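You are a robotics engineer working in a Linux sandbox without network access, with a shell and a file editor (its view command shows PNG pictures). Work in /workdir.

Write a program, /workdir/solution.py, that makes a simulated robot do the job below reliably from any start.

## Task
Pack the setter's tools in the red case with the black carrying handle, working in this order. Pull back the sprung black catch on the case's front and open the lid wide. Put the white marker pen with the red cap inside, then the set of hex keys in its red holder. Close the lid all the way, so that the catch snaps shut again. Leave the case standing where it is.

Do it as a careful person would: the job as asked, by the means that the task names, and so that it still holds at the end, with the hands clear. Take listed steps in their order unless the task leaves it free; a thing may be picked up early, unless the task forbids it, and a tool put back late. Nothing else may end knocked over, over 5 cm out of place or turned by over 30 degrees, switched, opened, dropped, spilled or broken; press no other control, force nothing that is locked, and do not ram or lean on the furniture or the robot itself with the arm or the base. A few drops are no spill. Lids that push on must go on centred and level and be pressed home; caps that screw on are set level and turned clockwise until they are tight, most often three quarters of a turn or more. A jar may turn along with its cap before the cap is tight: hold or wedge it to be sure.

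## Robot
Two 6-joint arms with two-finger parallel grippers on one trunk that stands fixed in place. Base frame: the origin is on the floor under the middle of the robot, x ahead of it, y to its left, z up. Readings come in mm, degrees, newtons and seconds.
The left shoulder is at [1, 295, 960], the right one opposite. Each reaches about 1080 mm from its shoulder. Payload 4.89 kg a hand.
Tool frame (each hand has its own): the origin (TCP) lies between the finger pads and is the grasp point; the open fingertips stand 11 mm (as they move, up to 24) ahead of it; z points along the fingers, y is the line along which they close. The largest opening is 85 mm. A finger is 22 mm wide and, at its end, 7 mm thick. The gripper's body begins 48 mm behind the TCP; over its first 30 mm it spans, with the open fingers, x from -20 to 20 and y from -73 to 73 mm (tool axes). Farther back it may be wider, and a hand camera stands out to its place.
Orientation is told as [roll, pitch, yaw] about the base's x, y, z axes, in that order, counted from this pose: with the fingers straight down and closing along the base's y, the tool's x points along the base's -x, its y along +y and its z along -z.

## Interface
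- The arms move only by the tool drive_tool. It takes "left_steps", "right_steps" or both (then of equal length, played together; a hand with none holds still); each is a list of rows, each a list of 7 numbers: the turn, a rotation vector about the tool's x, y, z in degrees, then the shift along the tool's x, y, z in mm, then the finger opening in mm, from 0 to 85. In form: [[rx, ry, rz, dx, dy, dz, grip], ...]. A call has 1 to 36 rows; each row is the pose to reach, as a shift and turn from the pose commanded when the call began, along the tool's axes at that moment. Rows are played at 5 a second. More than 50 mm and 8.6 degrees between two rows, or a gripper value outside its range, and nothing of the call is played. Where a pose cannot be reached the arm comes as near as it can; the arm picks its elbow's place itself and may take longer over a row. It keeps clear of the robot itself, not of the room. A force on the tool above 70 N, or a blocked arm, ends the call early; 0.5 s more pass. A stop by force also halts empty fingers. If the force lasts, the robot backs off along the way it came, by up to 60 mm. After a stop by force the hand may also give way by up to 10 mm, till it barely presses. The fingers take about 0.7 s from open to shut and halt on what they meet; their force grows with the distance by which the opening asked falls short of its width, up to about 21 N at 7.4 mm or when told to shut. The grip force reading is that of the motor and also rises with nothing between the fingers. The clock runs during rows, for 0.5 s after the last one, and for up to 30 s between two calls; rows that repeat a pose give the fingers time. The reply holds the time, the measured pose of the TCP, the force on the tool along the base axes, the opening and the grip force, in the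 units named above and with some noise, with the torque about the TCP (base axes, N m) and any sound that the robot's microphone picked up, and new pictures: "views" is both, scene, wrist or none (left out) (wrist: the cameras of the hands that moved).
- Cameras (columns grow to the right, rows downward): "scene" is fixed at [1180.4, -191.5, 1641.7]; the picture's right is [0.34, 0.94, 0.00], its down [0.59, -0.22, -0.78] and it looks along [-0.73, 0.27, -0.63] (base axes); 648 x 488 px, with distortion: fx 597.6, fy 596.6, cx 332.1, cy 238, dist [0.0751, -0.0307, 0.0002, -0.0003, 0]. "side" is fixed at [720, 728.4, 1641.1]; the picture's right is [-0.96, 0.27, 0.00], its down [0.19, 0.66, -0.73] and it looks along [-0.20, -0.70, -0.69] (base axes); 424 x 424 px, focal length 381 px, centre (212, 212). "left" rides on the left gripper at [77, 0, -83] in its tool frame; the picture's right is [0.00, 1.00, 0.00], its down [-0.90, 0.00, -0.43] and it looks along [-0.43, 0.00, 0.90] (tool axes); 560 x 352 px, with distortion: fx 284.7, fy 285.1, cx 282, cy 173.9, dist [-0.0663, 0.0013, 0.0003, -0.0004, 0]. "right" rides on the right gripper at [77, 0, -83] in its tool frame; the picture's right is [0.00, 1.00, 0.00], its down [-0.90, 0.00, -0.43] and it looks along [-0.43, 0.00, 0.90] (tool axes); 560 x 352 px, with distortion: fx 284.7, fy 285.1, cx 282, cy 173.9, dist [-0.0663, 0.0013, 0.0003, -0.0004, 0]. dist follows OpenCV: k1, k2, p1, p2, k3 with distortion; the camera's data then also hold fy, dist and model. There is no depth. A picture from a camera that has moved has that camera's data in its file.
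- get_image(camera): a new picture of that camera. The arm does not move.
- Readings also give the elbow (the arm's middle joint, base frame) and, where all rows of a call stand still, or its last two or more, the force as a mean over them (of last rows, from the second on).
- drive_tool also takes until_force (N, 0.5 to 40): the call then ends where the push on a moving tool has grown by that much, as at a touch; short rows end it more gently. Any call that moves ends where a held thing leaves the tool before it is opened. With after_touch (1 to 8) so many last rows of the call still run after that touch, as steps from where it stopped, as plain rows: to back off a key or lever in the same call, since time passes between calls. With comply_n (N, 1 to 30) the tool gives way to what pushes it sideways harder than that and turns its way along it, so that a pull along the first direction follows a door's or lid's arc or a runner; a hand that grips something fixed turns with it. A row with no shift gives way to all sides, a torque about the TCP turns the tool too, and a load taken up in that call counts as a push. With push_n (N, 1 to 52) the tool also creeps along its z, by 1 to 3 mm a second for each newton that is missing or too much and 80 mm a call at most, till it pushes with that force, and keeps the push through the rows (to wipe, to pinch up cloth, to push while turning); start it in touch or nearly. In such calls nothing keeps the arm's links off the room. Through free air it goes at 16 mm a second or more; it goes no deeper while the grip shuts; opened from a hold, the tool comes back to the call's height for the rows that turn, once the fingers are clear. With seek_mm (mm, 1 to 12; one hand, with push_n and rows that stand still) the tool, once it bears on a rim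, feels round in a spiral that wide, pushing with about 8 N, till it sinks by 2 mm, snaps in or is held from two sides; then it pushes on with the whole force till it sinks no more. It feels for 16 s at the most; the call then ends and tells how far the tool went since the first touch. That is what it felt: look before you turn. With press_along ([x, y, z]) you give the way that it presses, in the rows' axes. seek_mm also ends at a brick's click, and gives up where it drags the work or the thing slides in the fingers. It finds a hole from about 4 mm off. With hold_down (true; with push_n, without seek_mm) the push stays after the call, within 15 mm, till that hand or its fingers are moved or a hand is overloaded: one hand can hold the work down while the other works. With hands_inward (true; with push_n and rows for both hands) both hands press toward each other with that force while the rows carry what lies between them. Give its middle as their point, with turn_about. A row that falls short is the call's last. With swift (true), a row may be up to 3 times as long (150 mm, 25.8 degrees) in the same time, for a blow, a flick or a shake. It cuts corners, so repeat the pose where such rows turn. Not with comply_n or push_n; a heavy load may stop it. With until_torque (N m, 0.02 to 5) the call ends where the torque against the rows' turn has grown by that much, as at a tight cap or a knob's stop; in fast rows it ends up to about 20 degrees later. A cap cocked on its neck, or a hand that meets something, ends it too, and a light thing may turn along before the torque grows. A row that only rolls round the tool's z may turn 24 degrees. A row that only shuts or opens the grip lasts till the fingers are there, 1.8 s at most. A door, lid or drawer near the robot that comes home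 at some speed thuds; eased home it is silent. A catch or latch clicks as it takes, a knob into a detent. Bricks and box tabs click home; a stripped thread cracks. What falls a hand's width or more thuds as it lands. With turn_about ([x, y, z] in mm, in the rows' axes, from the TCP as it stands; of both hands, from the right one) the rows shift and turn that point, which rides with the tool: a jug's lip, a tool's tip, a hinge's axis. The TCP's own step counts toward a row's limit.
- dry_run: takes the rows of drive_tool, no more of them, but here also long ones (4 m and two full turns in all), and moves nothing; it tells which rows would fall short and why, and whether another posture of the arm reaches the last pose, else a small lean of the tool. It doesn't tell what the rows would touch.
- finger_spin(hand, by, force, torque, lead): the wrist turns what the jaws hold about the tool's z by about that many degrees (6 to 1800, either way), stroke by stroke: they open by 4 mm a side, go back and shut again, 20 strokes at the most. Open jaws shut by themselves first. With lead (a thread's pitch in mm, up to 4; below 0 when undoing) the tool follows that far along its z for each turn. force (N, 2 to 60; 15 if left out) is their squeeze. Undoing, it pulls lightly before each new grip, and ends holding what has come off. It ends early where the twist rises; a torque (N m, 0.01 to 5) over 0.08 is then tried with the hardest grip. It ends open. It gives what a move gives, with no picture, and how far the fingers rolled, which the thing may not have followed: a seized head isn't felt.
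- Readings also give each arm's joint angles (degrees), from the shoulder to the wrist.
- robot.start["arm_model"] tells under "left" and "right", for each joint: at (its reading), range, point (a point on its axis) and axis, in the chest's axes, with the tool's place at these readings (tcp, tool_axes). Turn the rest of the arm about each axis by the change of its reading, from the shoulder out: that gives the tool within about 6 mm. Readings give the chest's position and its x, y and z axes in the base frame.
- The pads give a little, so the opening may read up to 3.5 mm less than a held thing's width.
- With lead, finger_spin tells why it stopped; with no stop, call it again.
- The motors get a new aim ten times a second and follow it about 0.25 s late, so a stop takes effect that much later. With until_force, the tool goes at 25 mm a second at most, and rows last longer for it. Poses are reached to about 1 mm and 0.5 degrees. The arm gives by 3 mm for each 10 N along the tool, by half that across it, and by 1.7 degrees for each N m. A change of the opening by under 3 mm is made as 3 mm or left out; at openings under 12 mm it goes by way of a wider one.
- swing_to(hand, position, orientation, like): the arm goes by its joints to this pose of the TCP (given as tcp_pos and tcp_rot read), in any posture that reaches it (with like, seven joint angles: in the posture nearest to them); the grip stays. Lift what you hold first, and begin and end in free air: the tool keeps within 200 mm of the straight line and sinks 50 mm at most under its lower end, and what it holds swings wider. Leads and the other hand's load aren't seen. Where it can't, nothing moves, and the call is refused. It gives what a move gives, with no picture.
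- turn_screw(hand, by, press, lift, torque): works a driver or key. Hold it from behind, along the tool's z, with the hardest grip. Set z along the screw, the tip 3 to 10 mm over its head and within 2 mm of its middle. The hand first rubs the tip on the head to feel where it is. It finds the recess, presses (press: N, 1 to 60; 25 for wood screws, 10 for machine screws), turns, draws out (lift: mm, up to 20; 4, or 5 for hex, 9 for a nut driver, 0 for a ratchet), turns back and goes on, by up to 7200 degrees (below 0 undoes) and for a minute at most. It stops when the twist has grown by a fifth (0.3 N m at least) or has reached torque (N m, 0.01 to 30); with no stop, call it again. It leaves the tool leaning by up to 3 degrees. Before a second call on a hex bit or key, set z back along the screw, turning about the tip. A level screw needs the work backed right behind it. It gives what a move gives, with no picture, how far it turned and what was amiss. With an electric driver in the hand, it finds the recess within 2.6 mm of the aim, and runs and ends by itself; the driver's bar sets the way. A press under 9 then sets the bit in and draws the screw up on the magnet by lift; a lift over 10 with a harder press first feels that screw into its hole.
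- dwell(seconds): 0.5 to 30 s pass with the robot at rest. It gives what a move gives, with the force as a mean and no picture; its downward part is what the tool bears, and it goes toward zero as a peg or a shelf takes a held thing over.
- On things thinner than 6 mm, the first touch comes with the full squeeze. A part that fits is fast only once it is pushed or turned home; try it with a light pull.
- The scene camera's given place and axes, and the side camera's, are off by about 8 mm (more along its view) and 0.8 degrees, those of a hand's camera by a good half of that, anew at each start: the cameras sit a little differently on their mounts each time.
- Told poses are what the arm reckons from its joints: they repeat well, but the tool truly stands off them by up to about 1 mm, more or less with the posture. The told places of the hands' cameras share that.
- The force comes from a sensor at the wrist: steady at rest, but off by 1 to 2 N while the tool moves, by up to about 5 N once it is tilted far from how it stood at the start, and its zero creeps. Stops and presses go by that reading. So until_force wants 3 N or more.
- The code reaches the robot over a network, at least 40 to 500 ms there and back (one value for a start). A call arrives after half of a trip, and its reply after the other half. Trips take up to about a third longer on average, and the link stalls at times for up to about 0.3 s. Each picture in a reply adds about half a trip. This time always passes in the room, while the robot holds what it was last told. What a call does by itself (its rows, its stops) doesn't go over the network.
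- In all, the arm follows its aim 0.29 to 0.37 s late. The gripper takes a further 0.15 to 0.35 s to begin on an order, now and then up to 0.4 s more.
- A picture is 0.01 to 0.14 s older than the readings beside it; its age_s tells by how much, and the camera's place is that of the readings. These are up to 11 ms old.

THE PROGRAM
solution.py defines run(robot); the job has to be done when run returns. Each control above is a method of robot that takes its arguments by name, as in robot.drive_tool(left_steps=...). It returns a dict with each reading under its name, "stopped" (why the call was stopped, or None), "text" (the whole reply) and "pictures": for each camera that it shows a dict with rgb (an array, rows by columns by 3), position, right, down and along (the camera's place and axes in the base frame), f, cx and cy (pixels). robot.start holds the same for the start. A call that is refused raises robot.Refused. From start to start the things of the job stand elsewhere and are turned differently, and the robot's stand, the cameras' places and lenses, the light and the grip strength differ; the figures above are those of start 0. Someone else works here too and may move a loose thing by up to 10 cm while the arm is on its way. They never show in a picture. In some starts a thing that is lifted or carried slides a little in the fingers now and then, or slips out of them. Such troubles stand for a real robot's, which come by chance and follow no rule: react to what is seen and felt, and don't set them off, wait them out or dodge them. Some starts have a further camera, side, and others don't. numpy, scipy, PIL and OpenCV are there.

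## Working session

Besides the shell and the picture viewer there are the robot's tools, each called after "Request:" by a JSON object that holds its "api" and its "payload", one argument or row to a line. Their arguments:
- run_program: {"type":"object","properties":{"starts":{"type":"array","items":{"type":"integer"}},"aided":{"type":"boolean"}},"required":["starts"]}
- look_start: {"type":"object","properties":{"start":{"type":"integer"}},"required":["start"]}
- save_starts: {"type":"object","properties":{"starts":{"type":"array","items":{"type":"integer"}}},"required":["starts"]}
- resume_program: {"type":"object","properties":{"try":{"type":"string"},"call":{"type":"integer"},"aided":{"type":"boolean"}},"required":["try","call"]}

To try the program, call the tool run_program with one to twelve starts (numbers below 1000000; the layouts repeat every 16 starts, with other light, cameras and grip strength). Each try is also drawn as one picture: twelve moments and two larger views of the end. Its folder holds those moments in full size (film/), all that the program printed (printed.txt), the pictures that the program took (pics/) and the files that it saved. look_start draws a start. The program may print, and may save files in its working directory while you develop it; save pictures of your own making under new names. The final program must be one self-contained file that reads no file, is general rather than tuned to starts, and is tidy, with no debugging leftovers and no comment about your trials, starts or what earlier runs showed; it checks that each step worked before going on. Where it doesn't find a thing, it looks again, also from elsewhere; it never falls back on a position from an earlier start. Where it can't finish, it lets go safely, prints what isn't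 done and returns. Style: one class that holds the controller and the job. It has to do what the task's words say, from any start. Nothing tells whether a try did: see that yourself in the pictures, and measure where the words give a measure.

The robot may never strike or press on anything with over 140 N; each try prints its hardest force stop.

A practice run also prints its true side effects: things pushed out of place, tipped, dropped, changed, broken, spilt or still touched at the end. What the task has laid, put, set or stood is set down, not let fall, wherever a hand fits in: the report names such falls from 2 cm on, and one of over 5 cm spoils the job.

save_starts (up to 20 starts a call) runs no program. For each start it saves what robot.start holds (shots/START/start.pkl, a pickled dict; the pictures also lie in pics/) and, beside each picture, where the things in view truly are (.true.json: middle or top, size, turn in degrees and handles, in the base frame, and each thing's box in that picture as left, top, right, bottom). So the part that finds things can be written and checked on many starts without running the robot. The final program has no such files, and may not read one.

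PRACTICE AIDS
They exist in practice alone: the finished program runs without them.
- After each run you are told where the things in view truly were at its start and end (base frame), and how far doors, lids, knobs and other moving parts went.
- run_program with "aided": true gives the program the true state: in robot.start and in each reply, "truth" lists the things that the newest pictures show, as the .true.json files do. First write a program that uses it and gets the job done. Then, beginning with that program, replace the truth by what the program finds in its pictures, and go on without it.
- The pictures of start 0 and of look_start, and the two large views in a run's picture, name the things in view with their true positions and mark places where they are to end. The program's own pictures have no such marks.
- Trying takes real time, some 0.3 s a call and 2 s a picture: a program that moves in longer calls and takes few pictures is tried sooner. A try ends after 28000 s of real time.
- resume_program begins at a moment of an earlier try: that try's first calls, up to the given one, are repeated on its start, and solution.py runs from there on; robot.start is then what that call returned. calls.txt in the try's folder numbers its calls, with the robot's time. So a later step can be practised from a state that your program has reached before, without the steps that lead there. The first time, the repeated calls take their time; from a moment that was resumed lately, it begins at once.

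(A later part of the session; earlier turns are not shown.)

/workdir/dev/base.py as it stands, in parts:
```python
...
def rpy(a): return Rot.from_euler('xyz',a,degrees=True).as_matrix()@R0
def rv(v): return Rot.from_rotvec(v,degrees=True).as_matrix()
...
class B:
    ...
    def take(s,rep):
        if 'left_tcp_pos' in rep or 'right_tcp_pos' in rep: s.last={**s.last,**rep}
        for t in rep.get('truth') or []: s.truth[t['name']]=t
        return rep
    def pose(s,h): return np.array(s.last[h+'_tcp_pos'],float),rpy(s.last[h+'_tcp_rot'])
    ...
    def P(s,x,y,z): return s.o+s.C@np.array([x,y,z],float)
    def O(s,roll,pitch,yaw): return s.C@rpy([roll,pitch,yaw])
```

Request:
{"api": "run_program", "payload": {
  "starts": [1],
  "aided": true
}}

```text
start 1: the program ran to its end; ended at 25 s after 13 calls; force stops 0; side effects: none; picture: runs/002_start1/film.png
truly, at the start (base frame, mm): tip case lid middle [694.0, 53.0, 1026.0], turned to -0.0 degrees (shut 0.0, open 100.0); marker pen middle [695.0, 254.0, 829.0], turned 26.0 degrees; welding tip case middle [696.0, 53.0, 983.0], turned -98.0 degrees; hex key set middle [662.0, -542.0, 834.0], turned 63.0 degrees; tip case catch middle [617.0, 64.0, 1003.0], turned to -0.0 degrees (shut 0.0, open 40.0)
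truly, at the end (base frame, mm): tip case lid middle [696.0, 53.0, 1026.0], turned to -0.0 degrees (shut 0.0, open 100.0); marker pen middle [695.0, 254.0, 829.0], turned 26.0 degrees; welding tip case middle [698.0, 52.0, 983.0], turned -98.0 degrees; hex key set middle [662.0, -542.0, 834.0], turned 63.0 degrees; tip case catch middle [619.0, 63.0, 1003.0], turned to -0.0 degrees (shut 0.0, open 40.0); taped carton middle [700.0, 0.0, 885.0], turned -90.0 degrees; round table index button middle [831.0, 241.0, 865.0], slid to -0.0 (shut 0.0, open 4.0); round table power switch middle [831.0, 302.0, 872.0], turned to 0.0 degrees (shut 0.0, open 90.0); stud middle [888.0, 120.0, 831.0], turned 175.0 degrees; stud middle [899.0, 111.0, 841.0], turned 88.0 degrees; stud middle [911.0, 125.0, 840.0], turned -87.0 degrees; stud middle [903.0, 120.0, 831.0], turned -5.0 degrees; steel cup middle [910.0, 120.0, 845.0], turned -90.0 degrees; stud middle [917.0, 119.0, 831.0], turned 175.0 degrees; stud middle [932.0, 120.0, 831.0], turned -5.0 degrees; stud middle [941.0, -28.0, 827.0], turned -25.0 degrees
truly, parts that move: tip case lid turns from 0 (shut) to 100 (open) degrees: -0 at the start, -0 to -0 on the way, -0 at the end; tip case catch turns from 0 (shut) to 40 (open) degrees: -0 at the start, -0 to -0 on the way, -0 at the end; round table index button slides from 0 (shut) to 4 (open) mm: -0 at the start, -0 to -0 on the way, -0 at the end; round table power switch turns from 0 (shut) to 90 (open) degrees: 0 at the start, 0 to 0 on the way, 0 at the end
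-0.6  0.3 -0.1] 0.2  []
left t 4.8 [575.7, 69.9, 1150.0] [0.0, 0.2, -8.0] F [-0.1, -0.1, 0.7] op 85.3 0.1 err [0.5 0.2 0. ] 0.2  []
time_s: 4.8
left_tcp_pos: [575.7, 69.9, 1150.0]
left_tcp_rot: [0.0, 0.2, -8.0]
left_wrist_force: [-0.1, -0.1, 0.7]
left_wrist_torque: [0.01, -0.01, -0.02]
left_opening: 85.3
left_grip_force: 0.1
left_joint angles: [21.7, 16.1, 0.0, 70.3, 86.2, 90.0, 13.7]
left_elbow: [167.0, 370.1, 1367.9]
right_tcp_pos: [379.7, -380.0, 1299.8]
right_tcp_rot: [0.0, 0.0, -0.1]
right_wrist_force: [0.4, -0.1, 1.1]
right_wrist_torque: [0.01, 0.06, 0.01]
right_opening: 85.3
right_grip_force: 0.1
right_joint angles: [-17.4, -21.0, 0.0, 82.9, 61.8, 90.0, -17.4]
right_elbow: [-83.0, -368.0, 1357.1]
left joints allow a turn about the tool's z of: [180.0, -160.0]
chest position: [0.1, 0.0, 959.9]
chest axes: [[1.0, -0.0001, -0.0001], [0.0001, 1.0, 0.0], [0.0001, 0.0, 1.0]]
['stopped', 'text', 'time_s', 'left_tcp_pos', 'left_tcp_rot', 'left_wrist_force', 'left_wrist_torque', 'left_opening', 'left_grip_force', 'left_joint angles', 'left_elbow', 'right_tcp_pos', 'right_tcp_rot', 'right_wrist_force', 'right_wrist_torque', 'right_opening', 'right_grip_force', 'right_joint angles', 'right_elbow', "left joints allow a turn about the tool's z of", 'chest position', 'chest axes', 'truth', 'pictures']
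left t 6.8 [579.6, 69.1, 1011.0] [0.2, -10.0, -8.0] F [-0.1, -0.2, 1.5] op 85.3 0.2 err [-0.5  0.1  1. ] 0.2  []
left t 8.6 [590.9, 67.5, 999.3] [-0.2, -30.1, -8.0] F [0.4, -0.7, 1.4] op 85.3 0.1 err [ 0.9 -0.1 -0.7] 0.2  []
left t 10.8 [564.6, 71.0, 1099.7] [0.2, 0.0, -8.1] F [-0.1, -0.1, 0.2] op 85.3 0.0 err [-0.7 -0.1 -0.3] 0.2  []
left t 13.6 [561.5, 82.0, 1099.8] [0.0, -0.1, -67.8] F [0.1, 0.0, -0.2] op 85.3 0.0 err [-0.2  0.3 -0.2] 0.2  []
left t 15.3 [562.0, 81.6, 1000.2] [0.0, -15.0, -67.9] F [0.1, -0.1, 0.6] op 85.3 0.0 err [ 0.3 -0.1  0.2] 0.1  []
left t 17.1 [561.5, 81.7, 1100.0] [0.1, -0.3, -68.1] F [0.2, -0.1, -0.1] op 85.3 0.2 err [-0.2  0.   0. ] 0.3  []
left t 19.1 [563.1, 91.6, 1100.1] [-0.2, 0.0, -98.1] F [0.2, 0.6, -0.2] op 85.3 0.0 err [0.  0.  0.1] 0.2  []
left t 20.7 [563.8, 91.2, 1005.2] [1.3, -19.7, -98.8] F [0.0, -2.0, 10.8] op 85.3 0.4 err [ 0.7 -0.4  5.2] 1.3  []
left t 22.5 [564.2, 92.2, 1094.8] [-1.3, -0.2, -97.6] F [0.0, 0.4, 0.1] op 85.3 0.0 err [ 1.1  0.6 -5.2] 1.4  []
left t 23.9 [607.7, 85.1, 1100.0] [-0.2, 0.2, -98.1] F [0.5, 0.4, 0.2] op 85.3 0.1 err [ 0.  -0.2  0. ] 0.3  []
taken ['stopped', 'text', 'taken', 'truth', 'pictures']
```

```bash
cd /workdir; ls runs/002_start1 runs/002_start1/pics runs/002_start1/film; head -c 600 runs/002_start1/printed.txt; cat runs/002_start1/calls.txt | cut -c1-200; cat > dev/mont.py <<'E'
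import sys,cv2,numpy as np
out=sys.argv[1]; cols=int(sys.argv[2]); sc=float(sys.argv[3])
ims=[cv2.imread(f) for f in sys.argv[4:]]
ims=[cv2.resize(i,None,fx=sc,fy=sc,interpolation=cv2.INTER_CUBIC if sc>1 else cv2.INTER_AREA) for i in ims]
H=max(i.shape[0] for i in ims); W=max(i.shape[1] for i in ims)
rows=-(-len(ims)//cols)
M=np.zeros((rows*H,cols*W,3),np.uint8)
for k,i in enumerate(ims):
    i=i.copy(); cv2.putText(i,'/'.join(sys.argv[4+k].split('/')[-3::2])[:-4],(3,12),0,0.4,(0,255,255),1)
    M[k//cols*H:k//cols*H+i.shape[0],k%cols*W:k%cols*W+i.shape[1]]=i
cv2.imwrite(out,M)
E
python3 dev/mont.py view/m.png 2 1.4 runs/002_start1/pics/*left.png
```

```text
runs/002_start1:
calls.txt
film
film.png
pics
printed.txt
solution.py

runs/002_start1/film:
00_0s.png
01_0s.png
02_7s.png
03_7s.png
04_14s.png
05_14s.png
06_19s.png
07_19s.png
08_24s.png
09_24s.png
10_25s.png
11_25s.png

runs/002_start1/pics:
000_left.json
000_left.png
000_right.json
000_right.png
000_scene.json
000_scene.png
000_side.json
000_side.png
002_left.json
002_left.png
003_left.json
003_left.png
005_left.json
005_left.png
009_left.json
009_left.png
013_left.json
013_left.png
015_left.json
015_left.png
016_scene.json
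016_scene.png
['Refused', 'start']
right t 2.3 [379.4, -379.7, 1299.9] [0.2, -0.1, 0.0] F [-0.4, 0.2, 0.5] op 85.3 0.0 err [-0.6  0.3 -0.1] 0.2  []
left t 4.8 [575.7, 69.9, 1150.0] [0.0, 0.2, -8.0] F [-0.1, -0.1, 0.7] op 85.3 0.1 err [0.5 0.2 0. ] 0.2  []
time_s: 4.8
left_tcp_pos: [575.7, 69.9, 1150.0]
left_tcp_rot: [0.0, 0.2, -8.0]
left_wrist_force: [-0.1, -0.1, 0.7]
left_wrist_torque: [0.01, -0.01, -0.02]
left_opening: 85.3
left_grip_force: 0.1
left_joint angles: [21.7, 16.1, 0.0, 70.3, 86.2, 90.0, 13.7]
left_elbow: [167.0, 370.1, 1367.9]
right_tcp_pos: [379.7, -380.0, 1299.8]
right_tcp_rot: [0.0, 0.0, -01 2.3 s drive_tool
2 4.8 s drive_tool
3 6.8 s drive_tool
4 8.6 s drive_tool
5 10.8 s drive_tool
6 13.6 s drive_tool
7 15.3 s drive_tool
8 17.1 s drive_tool
9 19.1 s drive_tool
10 20.7 s drive_tool
11 22.5 s drive_tool
12 23.9 s drive_tool
13 24.4 s get_image
```

View /workdir/view/m.png

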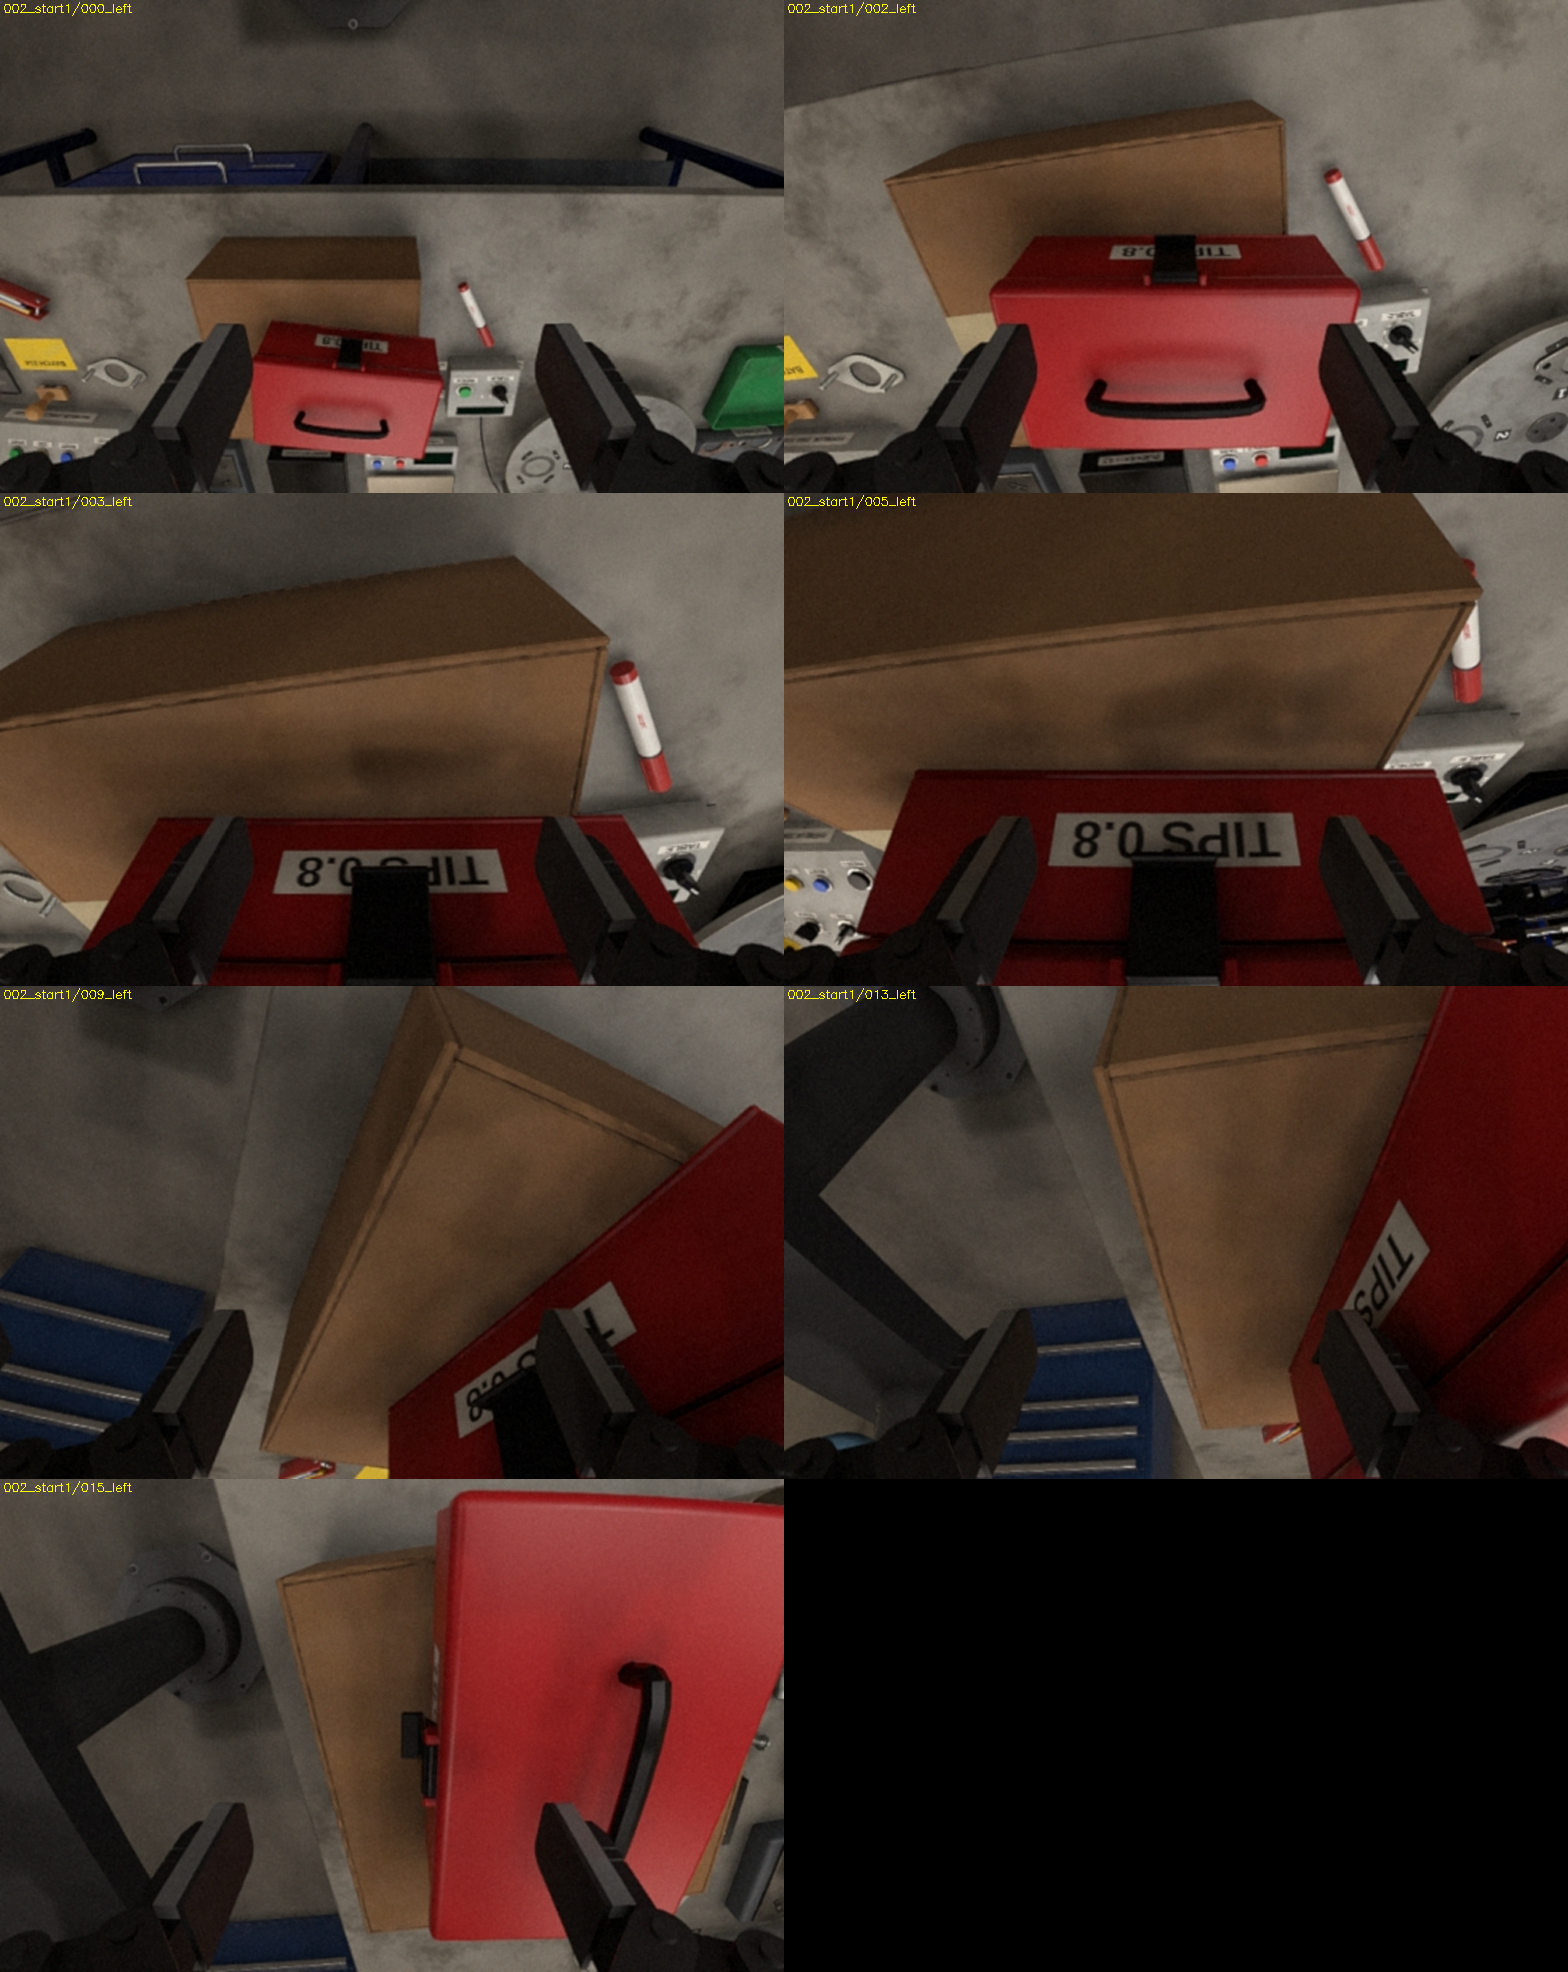

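```bash
cd /workdir; cat > dev/geo.py <<'E'
import json,cv2,numpy as np
def load(f):
    c=json.load(open(f[:-4]+'.json')); c['rgb']=cv2.imread(f)[:,:,::-1].copy()
    for k in('position','right','down','along'): c[k]=np.array(c[k],float)
    return c
def KD(c): return np.array([[c['f'],0,c['cx']],[0,c.get('fy',c['f']),c['cy']],[0,0,1.]]),np.array(c.get('dist',[0]*5),float)
def ray(c,u,v):
    K,D=KD(c); x,y=cv2.undistortPoints(np.array([[[u,v]]],float),K,D)[0,0]
    return c['right']*x+c['down']*y+c['along']
def hit(c,u,v,n,d):
    r=ray(c,u,v); n=np.array(n,float); return c['position']+r*(d-n@c['position'])/(n@r)
def proj(c,P):
    K,D=KD(c); M=np.array([c['right'],c['down'],c['along']]); q=(np.atleast_2d(P)-c['position'])@M.T
    return cv2.projectPoints(q,np.zeros(3),np.zeros(3),K,D)[0][:,0]
def crop(f,x0,y0,x1,y1,s,gamma=0.55):
    im=cv2.imread(f)[y0:y1,x0:x1]; im=(255*(im/255.)**gamma).astype(np.uint8)
    im=cv2.resize(im,None,fx=s,fy=s,interpolation=cv2.INTER_CUBIC)
    for x in range(-(-x0//10)*10,x1,10):
        X=int((x-x0+.5)*s); cv2.line(im,(X,0),(X,6),(0,255,255))
        if x%20==0: cv2.putText(im,str(x),(X-12,18),0,.35,(0,255,255))
    for y in range(-(-y0//10)*10,y1,10):
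        Y=int((y-y0+.5)*s); cv2.line(im,(0,Y),(6,Y),(0,255,255)); cv2.putText(im,str(y),(8,Y+4),0,.35,(0,255,255))
    return im
E
python3 -c "
import sys; sys.path.insert(0,'dev')
from geo import *
d='runs/002_start1/pics/'
a=crop(d+'015_left.png',260,150,350,250,5); b=crop(d+'002_left.png',235,150,325,250,5); c=crop(d+'009_left.png',320,252,410,352,5,0.4)
cv2.imwrite('view/m.png',np.hstack([a,b,c]))
"
```

```text
(no output)
```

View /workdir/view/m.png

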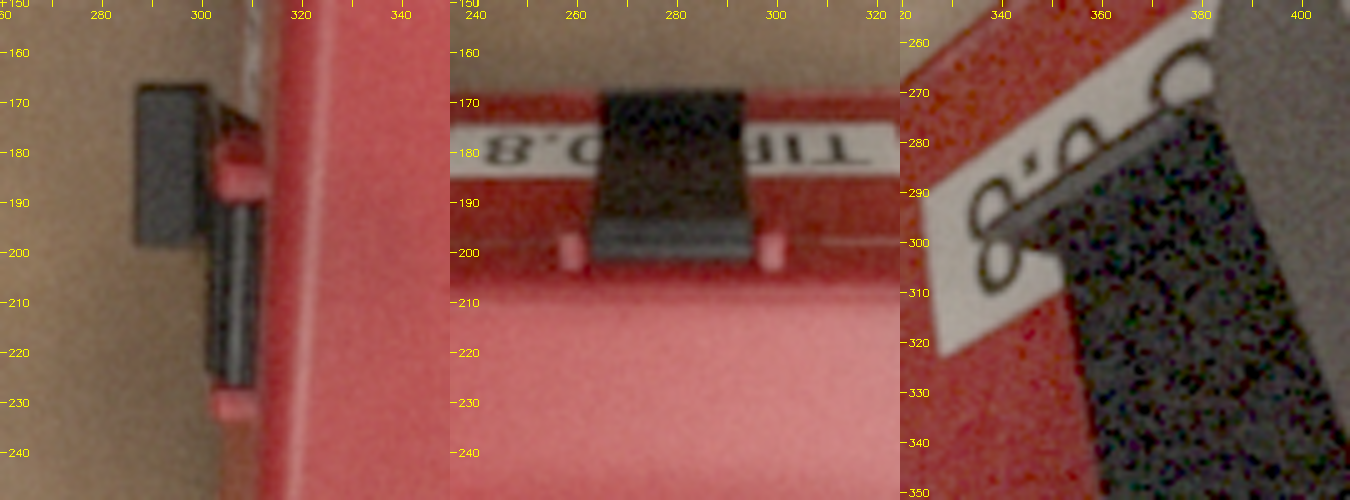

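```bash
cd /workdir; python3 -c "
import sys; sys.path.insert(0,'dev')
from geo import *
from scipy.spatial.transform import Rotation as Rot
d='runs/002_start1/pics/'
C=Rot.from_euler('z',-8,degrees=True).as_matrix()
def loc(c,o):
    c=dict(c); c['position']=C.T@(c['position']-o)
    for k in('right','down','along'): c[k]=C.T@c[k]
    return c
o=np.array([694.4,53,0])
a=loc(load(d+'015_left.png'),o+[2,-.5,0]); b=loc(load(d+'002_left.png'),o); c3=loc(load(d+'003_left.png'),o);c5=loc(load(d+'005_left.png'),o); c9=loc(load(d+'009_left.png'),o)
np.set_printoptions(precision=1,suppress=True)
def tri(obs):
    A=np.zeros((3,3));y=np.zeros(3)
    for c,u,v in obs:
        r=ray(c,u,v); r/=np.linalg.norm(r); P=np.eye(3)-np.outer(r,r); A+=P; y+=P@c['position']
    X=np.linalg.solve(A,y); return X,[proj(c,X)[0]-[u,v] for c,u,v in obs]
print('lip +y',tri([(a,286.5,166.5),(b,293,167.5),(c3,306,267.5),(c5,310,261)]))
print('lip -y',tri([(a,286.5,198.5),(b,264.5,167.5),(c3,251,267.5),(c5,247,261),(c9,336,299)]))
print('barrel',hit(a,307,189.5,[0,0,1],1024),hit(a,307,227,[0,0,1],1024),hit(b,263,198,[0,0,1],1024),hit(b,295,198,[0,0,1],1024))
print('lug',hit(a,302,182,[0,0,1],1026),hit(a,312,233,[0,0,1],1026),hit(b,256,200,[0,0,1],1026),hit(b,301.5,200,[0,0,1],1026))
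print('lip root',hit(a,301,167,[0,0,1],993))
print('bottom',hit(b,(1035-784)/1.4,236/1.4,[0,0,1],950),hit(b,(1316-784)/1.4,236/1.4,[0,0,1],950))
print('label',tri([(c3,274/1.4,(893-493)/1.4),(c5,(1049-784)/1.4,(866-493)/1.4),(c9,327.5,322)]))
for z in (1036,1038,1040):
  print('lid',hit(b,(994-784)/1.4,290/1.4,[0,0,1],z),hit(b,(1358-784)/1.4,290/1.4,[0,0,1],z),hit(b,(1026-784)/1.4,447/1.4,[0,0,1],z),hit(b,(1328-784)/1.4,447/1.4,[0,0,1],z),hit(a,455/1.4,(1492-1479)/1.4,[0,0,1],z),hit(a,433/1.4,(1938-1479)/1.4,[0,0,1],z))
"
```

```text
lip +y (array([-89. ,  11.7, 993.5]), [array([-0.1,  1.2]), array([1.5, 0.3]), array([-0. ,  0.1]), array([-1.3, -1.4])])
lip -y (array([-88.9, -15.2, 993.5]), [array([-0.2,  1.2]), array([0.9, 0.4]), array([-0.3,  0.4]), array([ 0.3, -1.5]), array([-0.3, -0.2])])
barrel [ -76.2   10.2 1024. ] [ -75.1  -18.7 1024. ] [ -74.6  -16.  1024. ] [ -74.6   11.1 1024. ]
lug [ -79.7   16.6 1026. ] [ -71.8  -22.2 1026. ] [ -73.8  -21.8 1026. ] [ -73.8   16.5 1026. ]
lip root [-78.3  12.1 993. ]
bottom [ -68.6 -112.9  950. ] [-68.7 107.8 950. ]
label (array([-70.7, -46.1, 991.4]), [array([-0.1, -0.6]), array([ 0.3, -0.4]), array([0.3, 0.9])])
lid [ -72.5 -108.6 1036. ] [ -72.6  105.6 1036. ] [  65.4 -114.1 1036. ] [  65.3  111.8 1036. ] [ -72.2  110.  1036. ] [ -70.7 -107.2 1036. ]
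lid [ -73.8 -107.5 1038. ] [ -73.9  104.5 1038. ] [  62.8 -113.  1038. ] [  62.6  110.7 1038. ] [ -72.4  109.8 1038. ] [ -71.  -104.5 1038. ]
lid [ -75.1 -106.4 1040. ] [ -75.2  103.4 1040. ] [  60.1 -111.8 1040. ] [  60.   109.6 1040. ] [ -72.7  109.6 1040. ] [ -71.3 -101.7 1040. ]
```

```bash
cd /workdir; cat >> dev/base.py <<'E'
class B2(B):
    def __init__(s,robot):
        super().__init__(robot); s.cmd={h:s.pose(h) for h in('left','right')}
    def frame(s):
        super().frame(); s.o=np.array([*s.truth['tip case lid']['handles'][0][:2],0.])
    def go(s,h,way,mm=40,deg=7,sync=True,hold=1,**kw):
        if sync: s.cmd[h]=s.pose(h)
        rows=s.rows(h,way,mm,deg,start=s.cmd[h]); rows+= [rows[-1]]*hold
        rep=s.take(s.r.drive_tool(**{h+'_steps':rows},**kw))
        s.cmd[h]=s.pose(h) if rep['stopped'] else way[-1][:2]
        p,R=s.pose(h); w=way[-1]
        f=lambda v,n=1:np.round(v,n).tolist()
        tr=s.truth
        print('t',rep['time_s'],f(s.C.T@(p-s.o)),'err',f(s.C.T@(p-w[0])),f(s.C.T@Rot.from_matrix(R@w[1].T).as_rotvec(degrees=True)),'F',f(s.C.T@rep[h+'_wrist_force']),'T',f(s.C.T@rep[h+'_wrist_torque'],2),'op',rep[h+'_opening'],rep[h+'_grip_force'],'lid',tr['tip case lid']['now'],tr['tip case catch']['now'],tr['welding tip case']['centre'],rep['stopped'] or '',[l for l in rep['text'].split('\n') if 'sound' in l or 'hear' in l])
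        return rep
def ry(a): return rv([0,a,0])
HINGE=np.array([74,0,1013.]); PIV=np.array([-76,0,1024.])
def catchpt(p,c,l):
    p=PIV+ry(c)@(p-PIV); return HINGE+ry(l)@(p-HINGE)
E
cat > dev/e2.py <<'E'
def run(robot):
    b=B2(robot); b.frame()
    h='left'
    p,R=b.pose('right')
    b.go('right',[(np.array([380,-380,1300.]),R)])
    pitch=-45
    R=rpy([0,pitch,0]); tip=np.array([-82,0,996.]); tcp=tip-22*R[:,2]
    b.go(h,[(b.P(*(tcp+[-30,0,80])),b.C@R,50)])
    b.go(h,[(b.P(*(tcp+[-20,0,10])),b.C@R,50)],views='wrist')
    b.go(h,[(b.P(*tcp),b.C@R,50)],mm=10)
    b.go(h,[(b.P(*tcp),b.C@R,50)],views='wrist')
    b.go(h,[(b.P(*tcp),b.C@R,0)],views='wrist',sync=False)
    for c in (5,10,15,20,25,30):
        b.go(h,[(b.P(*catchpt(tcp,c,0)),b.C@ry(c)@R,0)],sync=False,hold=2,views='scene' if c<30 else 'both')
    for l in (3,6,10,20,30):
        b.go(h,[(b.P(*catchpt(tcp,30,l)),b.C@ry(30+l)@R,0)],mm=10,sync=False,hold=2,views='scene' if l<30 else 'both')
    b.go(h,[(*b.cmd[h],50)],sync=False,hold=5,views='both')
E
cat dev/base.py dev/e2.py > solution.py
```

```text
(no output)
```

Request:
{"api": "run_program", "payload": {
  "starts": [1],
  "aided": true
}}

```text
start 1: the program ran to its end; ended at 37 s after 18 calls; force stops 0; side effects: none; picture: runs/003_start1/film.png
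truly, at the start (base frame, mm): tip case lid middle [694.0, 53.0, 1026.0], turned to -0.0 degrees (shut 0.0, open 100.0); marker pen middle [695.0, 254.0, 829.0], turned 26.0 degrees; welding tip case middle [696.0, 53.0, 983.0], turned -98.0 degrees; hex key set middle [662.0, -542.0, 834.0], turned 63.0 degrees; tip case catch middle [617.0, 64.0, 1003.0], turned to -0.0 degrees (shut 0.0, open 40.0)
truly, at the end (base frame, mm): tip case lid middle [693.0, 54.0, 1026.0], turned to -0.0 degrees (shut 0.0, open 100.0); marker pen middle [695.0, 254.0, 829.0], turned 26.0 degrees; welding tip case middle [695.0, 54.0, 983.0], turned -98.0 degrees; hex key set middle [662.0, -542.0, 834.0], turned 63.0 degrees; tip case catch middle [616.0, 65.0, 1003.0], turned to -0.0 degrees (shut 0.0, open 40.0); taped carton middle [700.0, 0.0, 885.0], turned -90.0 degrees; round table index button middle [831.0, 241.0, 865.0], slid to -0.0 (shut 0.0, open 4.0); stud middle [888.0, 120.0, 831.0], turned 175.0 degrees; stud middle [899.0, 111.0, 841.0], turned 88.0 degrees; round table power switch middle [831.0, 302.0, 872.0], turned to 0.0 degrees (shut 0.0, open 90.0); stud middle [911.0, 125.0, 840.0], turned -87.0 degrees; stud middle [903.0, 120.0, 831.0], turned -5.0 degrees; steel cup middle [910.0, 120.0, 845.0], turned -90.0 degrees; stud middle [917.0, 119.0, 831.0], turned 175.0 degrees; stud middle [932.0, 120.0, 831.0], turned -5.0 degrees; stud middle [941.0, -28.0, 827.0], turned -25.0 degrees
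truly, parts that move: tip case lid turns from 0 (shut) to 100 (open) degrees: -0 at the start, -0 to 30.3 on the way, -0 at the end; tip case catch turns from 0 (shut) to 40 (open) degrees: -0 at the start, -0 to 29.1 on the way, -0 at the end; round table index button slides from 0 (shut) to 4 (open) mm: -0 at the start, -0 to -0 on the way, -0 at the end; round table power switch turns from 0 (shut) to 90 (open) degrees: 0 at the start, 0 to 0 on the way, 0 at the end
.6, 2.1] T [0.21, 0.19, 0.21] op 50.4 0.1 lid -0.0 -0.0 [696.0, 53.0, 983.0]  []
t 8.8 [-98.0, -0.0, 1011.7] err [-0.5, -0.0, 0.1] [-0.1, 0.3, 0.1] F [0.1, -1.0, 1.9] T [0.15, 0.16, 0.12] op 50.4 0.1 lid -0.0 -0.0 [696.0, 53.0, 983.0]  []
t 10.3 [-97.2, 0.1, 1011.7] err [0.4, 0.1, 0.1] [0.0, -0.2, 0.1] F [0.7, -1.4, 0.8] T [0.18, 0.11, 0.17] op 50.4 0.1 lid -0.0 -0.0 [696.0, 53.0, 983.0]  []
t 12.6 [-97.2, -0.0, 1011.8] err [0.3, -0.0, 0.2] [0.0, -0.2, 0.1] F [0.2, -1.7, 2.3] T [0.23, 0.1, 0.27] op 28.0 44.8 lid -0.0 0.0 [696.0, 54.0, 983.0]  []
t 14.3 [-98.5, -0.4, 1013.6] err [0.1, -0.4, 0.1] [0.0, -0.3, 0.1] F [1.6, -0.7, 2.1] T [0.1, 0.16, 0.0] op 28.0 45.1 lid -0.0 4.8 [696.0, 54.0, 983.0]  []
t 16.1 [-99.6, -0.5, 1015.6] err [-0.2, -0.5, 0.1] [0.0, -0.5, 0.2] F [-0.5, -1.1, 2.2] T [0.17, 0.07, 0.14] op 28.0 45.0 lid -0.0 9.2 [695.0, 54.0, 983.0]  []
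t 17.9 [-100.5, -0.7, 1017.9] err [-0.4, -0.7, 0.3] [0.0, -0.5, 0.2] F [0.5, -0.1, 1.2] T [-0.05, 0.06, 0.01] op 28.0 45.1 lid -0.0 14.1 [695.0, 54.0, 983.0]  []
t 19.6 [-100.9, -0.1, 1020.1] err [-0.3, -0.1, 0.4] [0.0, -0.3, 0.1] F [-1.2, -1.5, 1.2] T [0.01, -0.08, -0.05] op 28.0 45.1 lid -0.0 19.1 [695.0, 54.0, 983.0]  []
t 21.4 [-101.0, -0.1, 1021.9] err [-0.2, -0.1, 0.1] [0.1, -0.3, 0.1] F [-1.1, 0.1, 1.1] T [0.03, -0.1, 0.16] op 28.0 44.8 lid -0.0 24.1 [695.0, 54.0, 983.0]  []
t 23.2 [-100.7, -0.0, 1024.0] err [0.2, -0.0, -0.0] [0.1, -0.4, 0.1] F [-1.4, 0.7, 0.3] T [-0.14, -0.11, 0.04] op 28.0 44.7 lid 0.0 28.9 [696.0, 54.0, 983.0]  []
t 25.3 [-100.3, 0.1, 1032.9] err [-0.2, 0.1, -0.2] [0.1, -0.4, 0.1] F [-0.2, 0.8, -0.3] T [-0.08, -0.06, 0.17] op 28.0 45.1 lid 2.8 29.1 [695.0, 54.0, 984.0]  []
t 27.0 [-98.6, -0.5, 1041.8] err [0.2, -0.5, -0.4] [0.1, -0.3, 0.2] F [-0.2, 0.1, 0.7] T [0.26, 0.01, 0.18] op 28.0 44.7 lid 5.9 29.1 [696.0, 54.0, 983.0]  []
t 29.1 [-96.5, -0.6, 1054.2] err [-0.1, -0.6, -0.0] [0.2, -0.2, 0.1] F [-0.9, 1.3, 0.7] T [-0.69, -0.05, -0.13] op 28.0 44.6 lid 9.9 29.1 [695.0, 54.0, 984.0]  []
t 31.5 [-86.1, -0.5, 1083.0] err [0.5, -0.5, -0.2] [0.1, -0.3, 0.1] F [-1.4, 0.8, 0.4] T [-0.47, -0.18, -0.11] op 28.0 45.0 lid 20.0 28.9 [696.0, 53.0, 983.0]  []
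t 33.9 [-71.6, -0.2, 1110.3] err [0.4, -0.2, 0.3] [0.1, -0.3, 0.1] F [-0.6, -0.1, -0.2] T [0.31, -0.07, -0.08] op 28.0 44.7 lid 30.3 28.6 [695.0, 54.0, 983.0]  []
t 37.0 [-71.5, -0.1, 1110.3] err [0.5, -0.1, 0.3] [0.1, -0.4, 0.1] F [-0.0, 0.3, -0.4] T [-0.05, 0.02, 0.0] op 50.4 0.1 lid -0.0 -0.0 [695.0, 54.0, 983.0]  ['heard: click']
```

```bash
cd /workdir; cat > dev/e3.py <<'E'
def run(robot):
    b=B2(robot); b.frame()
    h='left'
    p,R=b.pose('right')
    b.go('right',[(np.array([380,-380,1300.]),R)])
    pitch=-55
    R=rpy([0,pitch,0]); tip=np.array([-79,0,996.]); tcp=tip-24*R[:,2]
    G=np.array([-82,0,998.]); gt=R.T@(G-tcp)
    def at(c,l,pitch,g=0):
        Q=rpy([0,pitch,0]); return (b.P(*(catchpt(G,c,l)-Q@gt)),b.C@Q,g)
    b.go(h,[(b.P(*(tcp+[-30,0,80])),b.C@R,50)])
    b.go(h,[(b.P(*(tcp+[-20,0,10])),b.C@R,50)])
    b.go(h,[(b.P(*tcp),b.C@R,50)],mm=10)
    b.go(h,[(b.P(*tcp),b.C@R,0)],views='wrist',sync=False)
    b.go(h,[at(c,0,pitch+c) for c in (5,10,15,20,25)],sync=False)
    b.go(h,[at(25,l,pitch+25) for l in (0.1,)]+[at(25-l,l,pitch+25) for l in (3,6,9,12,16,20,25)],sync=False,views='both')
    for l in (35,45,55,65,75,85,92,98):
        b.go(h,[at(0,l-3,pitch+25),at(0,l,pitch+25)],mm=10,sync=False,hold=2,views='both' if l in(45,75,98) else 'scene')
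    b.go(h,[(*b.cmd[h],50)],sync=False,hold=5,views='both')
    p,Q=b.cmd[h]
    b.go(h,[(p-40*Q[:,2],Q,50)],views='wrist')
    b.go(h,[(b.P(-20,0,1200),b.O(0,0,0),85)],views='both')
    b.go(h,[(b.P(0,0,1100),b.O(0,0,0),85)],views='both')
E
cat dev/base.py dev/e3.py > solution.py
```

```text
(no output)
```

Request:
{"api": "run_program", "payload": {
  "starts": [12],
  "aided": true
}}

```text
start 12: the program ran to its end; ended at 43 s after 19 calls; force stops 0; side effects: none; picture: runs/004_start12/film.png
truly, at the start (base frame, mm): tip case lid middle [756.0, 115.0, 1026.0], turned to -0.0 degrees (shut 0.0, open 100.0); marker pen middle [754.0, 296.0, 829.0], turned 5.0 degrees; welding tip case middle [758.0, 115.0, 983.0], turned -65.0 degrees; hex key set middle [701.0, -263.0, 834.0], turned -60.0 degrees; tip case catch middle [686.0, 82.0, 1003.0], turned to -0.0 degrees (shut 0.0, open 40.0)
truly, at the end (base frame, mm): tip case lid middle [850.0, 160.0, 1084.0], turned to 100.0 degrees (shut 0.0, open 100.0); marker pen middle [754.0, 296.0, 829.0], turned 5.0 degrees; welding tip case middle [761.0, 118.0, 983.0], turned -65.0 degrees; hex key set middle [701.0, -263.0, 834.0], turned -60.0 degrees; tip case catch middle [843.0, 156.0, 1165.0], turned to -0.0 degrees (shut 0.0, open 40.0); taped carton middle [750.0, 100.0, 885.0], turned -90.0 degrees; stud middle [949.0, 211.0, 841.0], turned 88.0 degrees; stud middle [938.0, 220.0, 831.0], turned 175.0 degrees; stud middle [961.0, 225.0, 840.0], turned -87.0 degrees; steel cup middle [960.0, 220.0, 845.0], turned -90.0 degrees; stud middle [953.0, 220.0, 831.0], turned -5.0 degrees; round table index button middle [881.0, 341.0, 865.0], slid to -0.0 (shut 0.0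, open 4.0); stud middle [967.0, 219.0, 831.0], turned 175.0 degrees; stud middle [991.0, 72.0, 827.0], turned -25.0 degrees; stud middle [982.0, 220.0, 831.0], turned -5.0 degrees; stud middle [1005.0, 134.0, 827.0], turned 120.0 degrees
truly, parts that move: tip case lid turns from 0 (shut) to 100 (open) degrees: -0 at the start, -0 to 100 on the way, 100 at the end; tip case catch turns from 0 (shut) to 40 (open) degrees: -0 at the start, -0 to 24.7 on the way, -0 at the end; round table index button slides from 0 (shut) to 4 (open) mm: -0 at the start, -0 to -0 on the way, -0 at the end; gauge plunger slides from 0 (shut) to 70 (open) mm: 0 at the start, 0 to 0 on the way, 0 at the end
-0.1] F [1.7, 4.5, -0.2] T [-0.43, 0.06, -0.48] op 50.5 0.0 lid -0.0 -0.0 [758.0, 115.0, 983.0]  []
t 10.9 [-99.1, 0.2, 1009.9] err [-0.4, 0.2, 0.1] [-0.1, -0.0, 0.1] F [1.9, 3.6, 0.4] T [-0.23, -0.0, -0.48] op 28.0 31.0 lid -0.0 0.0 [758.0, 116.0, 983.0]  []
t 13.1 [-103.3, -0.0, 1021.3] err [-0.7, -0.0, 0.6] [0.3, -0.1, 0.1] F [0.4, 1.6, -0.1] T [-0.24, 0.07, -0.12] op 28.0 31.1 lid 0.1 24.7 [758.0, 116.0, 983.0]  []
t 15.8 [-83.8, 0.0, 1083.3] err [0.0, 0.0, 0.3] [0.3, 0.1, 0.0] F [0.3, 1.6, -0.9] T [-0.31, 0.21, -0.21] op 28.0 30.8 lid 25.1 -0.0 [758.0, 116.0, 983.0]  []
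t 18.1 [-73.1, 0.4, 1107.6] err [-0.6, 0.4, -0.3] [0.1, 0.1, 0.0] F [1.6, 2.5, -2.5] T [-0.26, 0.48, -0.12] op 28.0 30.6 lid 34.7 -0.0 [759.0, 117.0, 984.0]  []
t 20.2 [-57.1, 0.1, 1130.5] err [-0.0, 0.1, 0.1] [-0.0, 0.1, 0.0] F [1.4, 2.6, -2.9] T [-0.3, 0.46, -0.18] op 28.0 30.9 lid 44.8 -0.0 [759.0, 117.0, 984.0]  []
t 22.6 [-38.9, -0.3, 1150.1] err [-1.0, -0.3, 0.2] [0.1, 0.1, 0.1] F [0.5, 1.8, -2.8] T [-0.23, 0.37, -0.12] op 28.0 30.6 lid 54.6 -0.0 [761.0, 118.0, 985.0]  []
t 24.6 [-16.3, 0.4, 1166.7] err [-0.7, 0.4, 1.0] [0.0, -0.4, 0.1] F [2.0, 2.1, -2.5] T [-0.29, 0.27, -0.15] op 28.0 31.1 lid 64.8 -0.0 [759.0, 117.0, 984.0]  []
t 26.7 [8.0, 0.6, 1179.2] err [-1.0, 0.6, 1.7] [0.0, -0.3, 0.2] F [2.1, 2.7, -1.2] T [-0.43, 0.24, -0.18] op 28.0 30.6 lid 74.4 -0.0 [760.0, 117.0, 983.0]  []
t 28.9 [33.8, 0.3, 1187.1] err [-1.5, 0.3, 2.3] [0.0, -0.3, 0.1] F [0.3, 3.3, 3.1] T [-0.33, 0.25, -0.23] op 28.0 30.4 lid 83.9 -0.0 [761.0, 118.0, 983.0]  []
t 30.9 [52.8, 0.4, 1190.3] err [-1.5, 0.4, 3.2] [0.0, -0.5, 0.1] F [0.8, 3.5, 4.8] T [-0.3, 0.13, -0.18] op 28.0 30.7 lid 90.7 -0.0 [761.0, 118.0, 983.0]  []
t 32.8 [69.2, 0.3, 1191.2] err [-1.5, 0.3, 3.9] [0.0, -0.3, 0.1] F [0.7, 2.2, 5.4] T [-0.22, 0.21, -0.19] op 28.0 30.5 lid 96.7 -0.0 [761.0, 118.0, 983.0]  []
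t 36.4 [69.3, 0.3, 1191.6] err [-1.4, 0.3, 4.3] [0.0, -0.4, 0.1] F [1.0, 2.4, -0.3] T [-0.31, 0.06, -0.16] op 50.5 0.0 lid 100.0 -0.0 [761.0, 118.0, 983.0]  []
t 38.1 [51.5, -0.1, 1218.8] err [0.8, -0.1, -3.1] [0.1, 0.1, 0.0] F [0.9, 2.6, -0.2] T [-0.33, 0.05, -0.17] op 50.5 0.1 lid 100.0 -0.0 [761.0, 118.0, 983.0]  []
t 40.4 [-20.0, -0.1, 1199.6] err [0.0, -0.1, -0.4] [0.1, 0.1, -0.1] F [0.2, -0.1, 0.0] T [0.04, 0.02, 0.0] op 85.2 0.1 lid 100.0 -0.0 [761.0, 118.0, 983.0]  []
t 42.4 [0.0, 0.0, 1100.1] err [0.0, 0.0, 0.1] [0.1, 0.1, -0.1] F [-0.1, 0.2, -0.5] T [-0.03, -0.03, 0.0] op 85.2 0.0 lid 100.0 -0.0 [761.0, 118.0, 983.0]  []
```

```bash
cd /workdir; d=runs/004_start12/pics; ls $d/*left.png; python3 dev/mont.py view/m.png 3 0.9 $(ls $d/*left.png | tail -n +2)
```

```text
runs/004_start12/pics/000_left.png
runs/004_start12/pics/006_left.png
runs/004_start12/pics/009_left.png
runs/004_start12/pics/011_left.png
runs/004_start12/pics/014_left.png
runs/004_start12/pics/017_left.png
runs/004_start12/pics/018_left.png
runs/004_start12/pics/019_left.png
runs/004_start12/pics/020_left.png
runs/004_start12/pics/021_left.png
```

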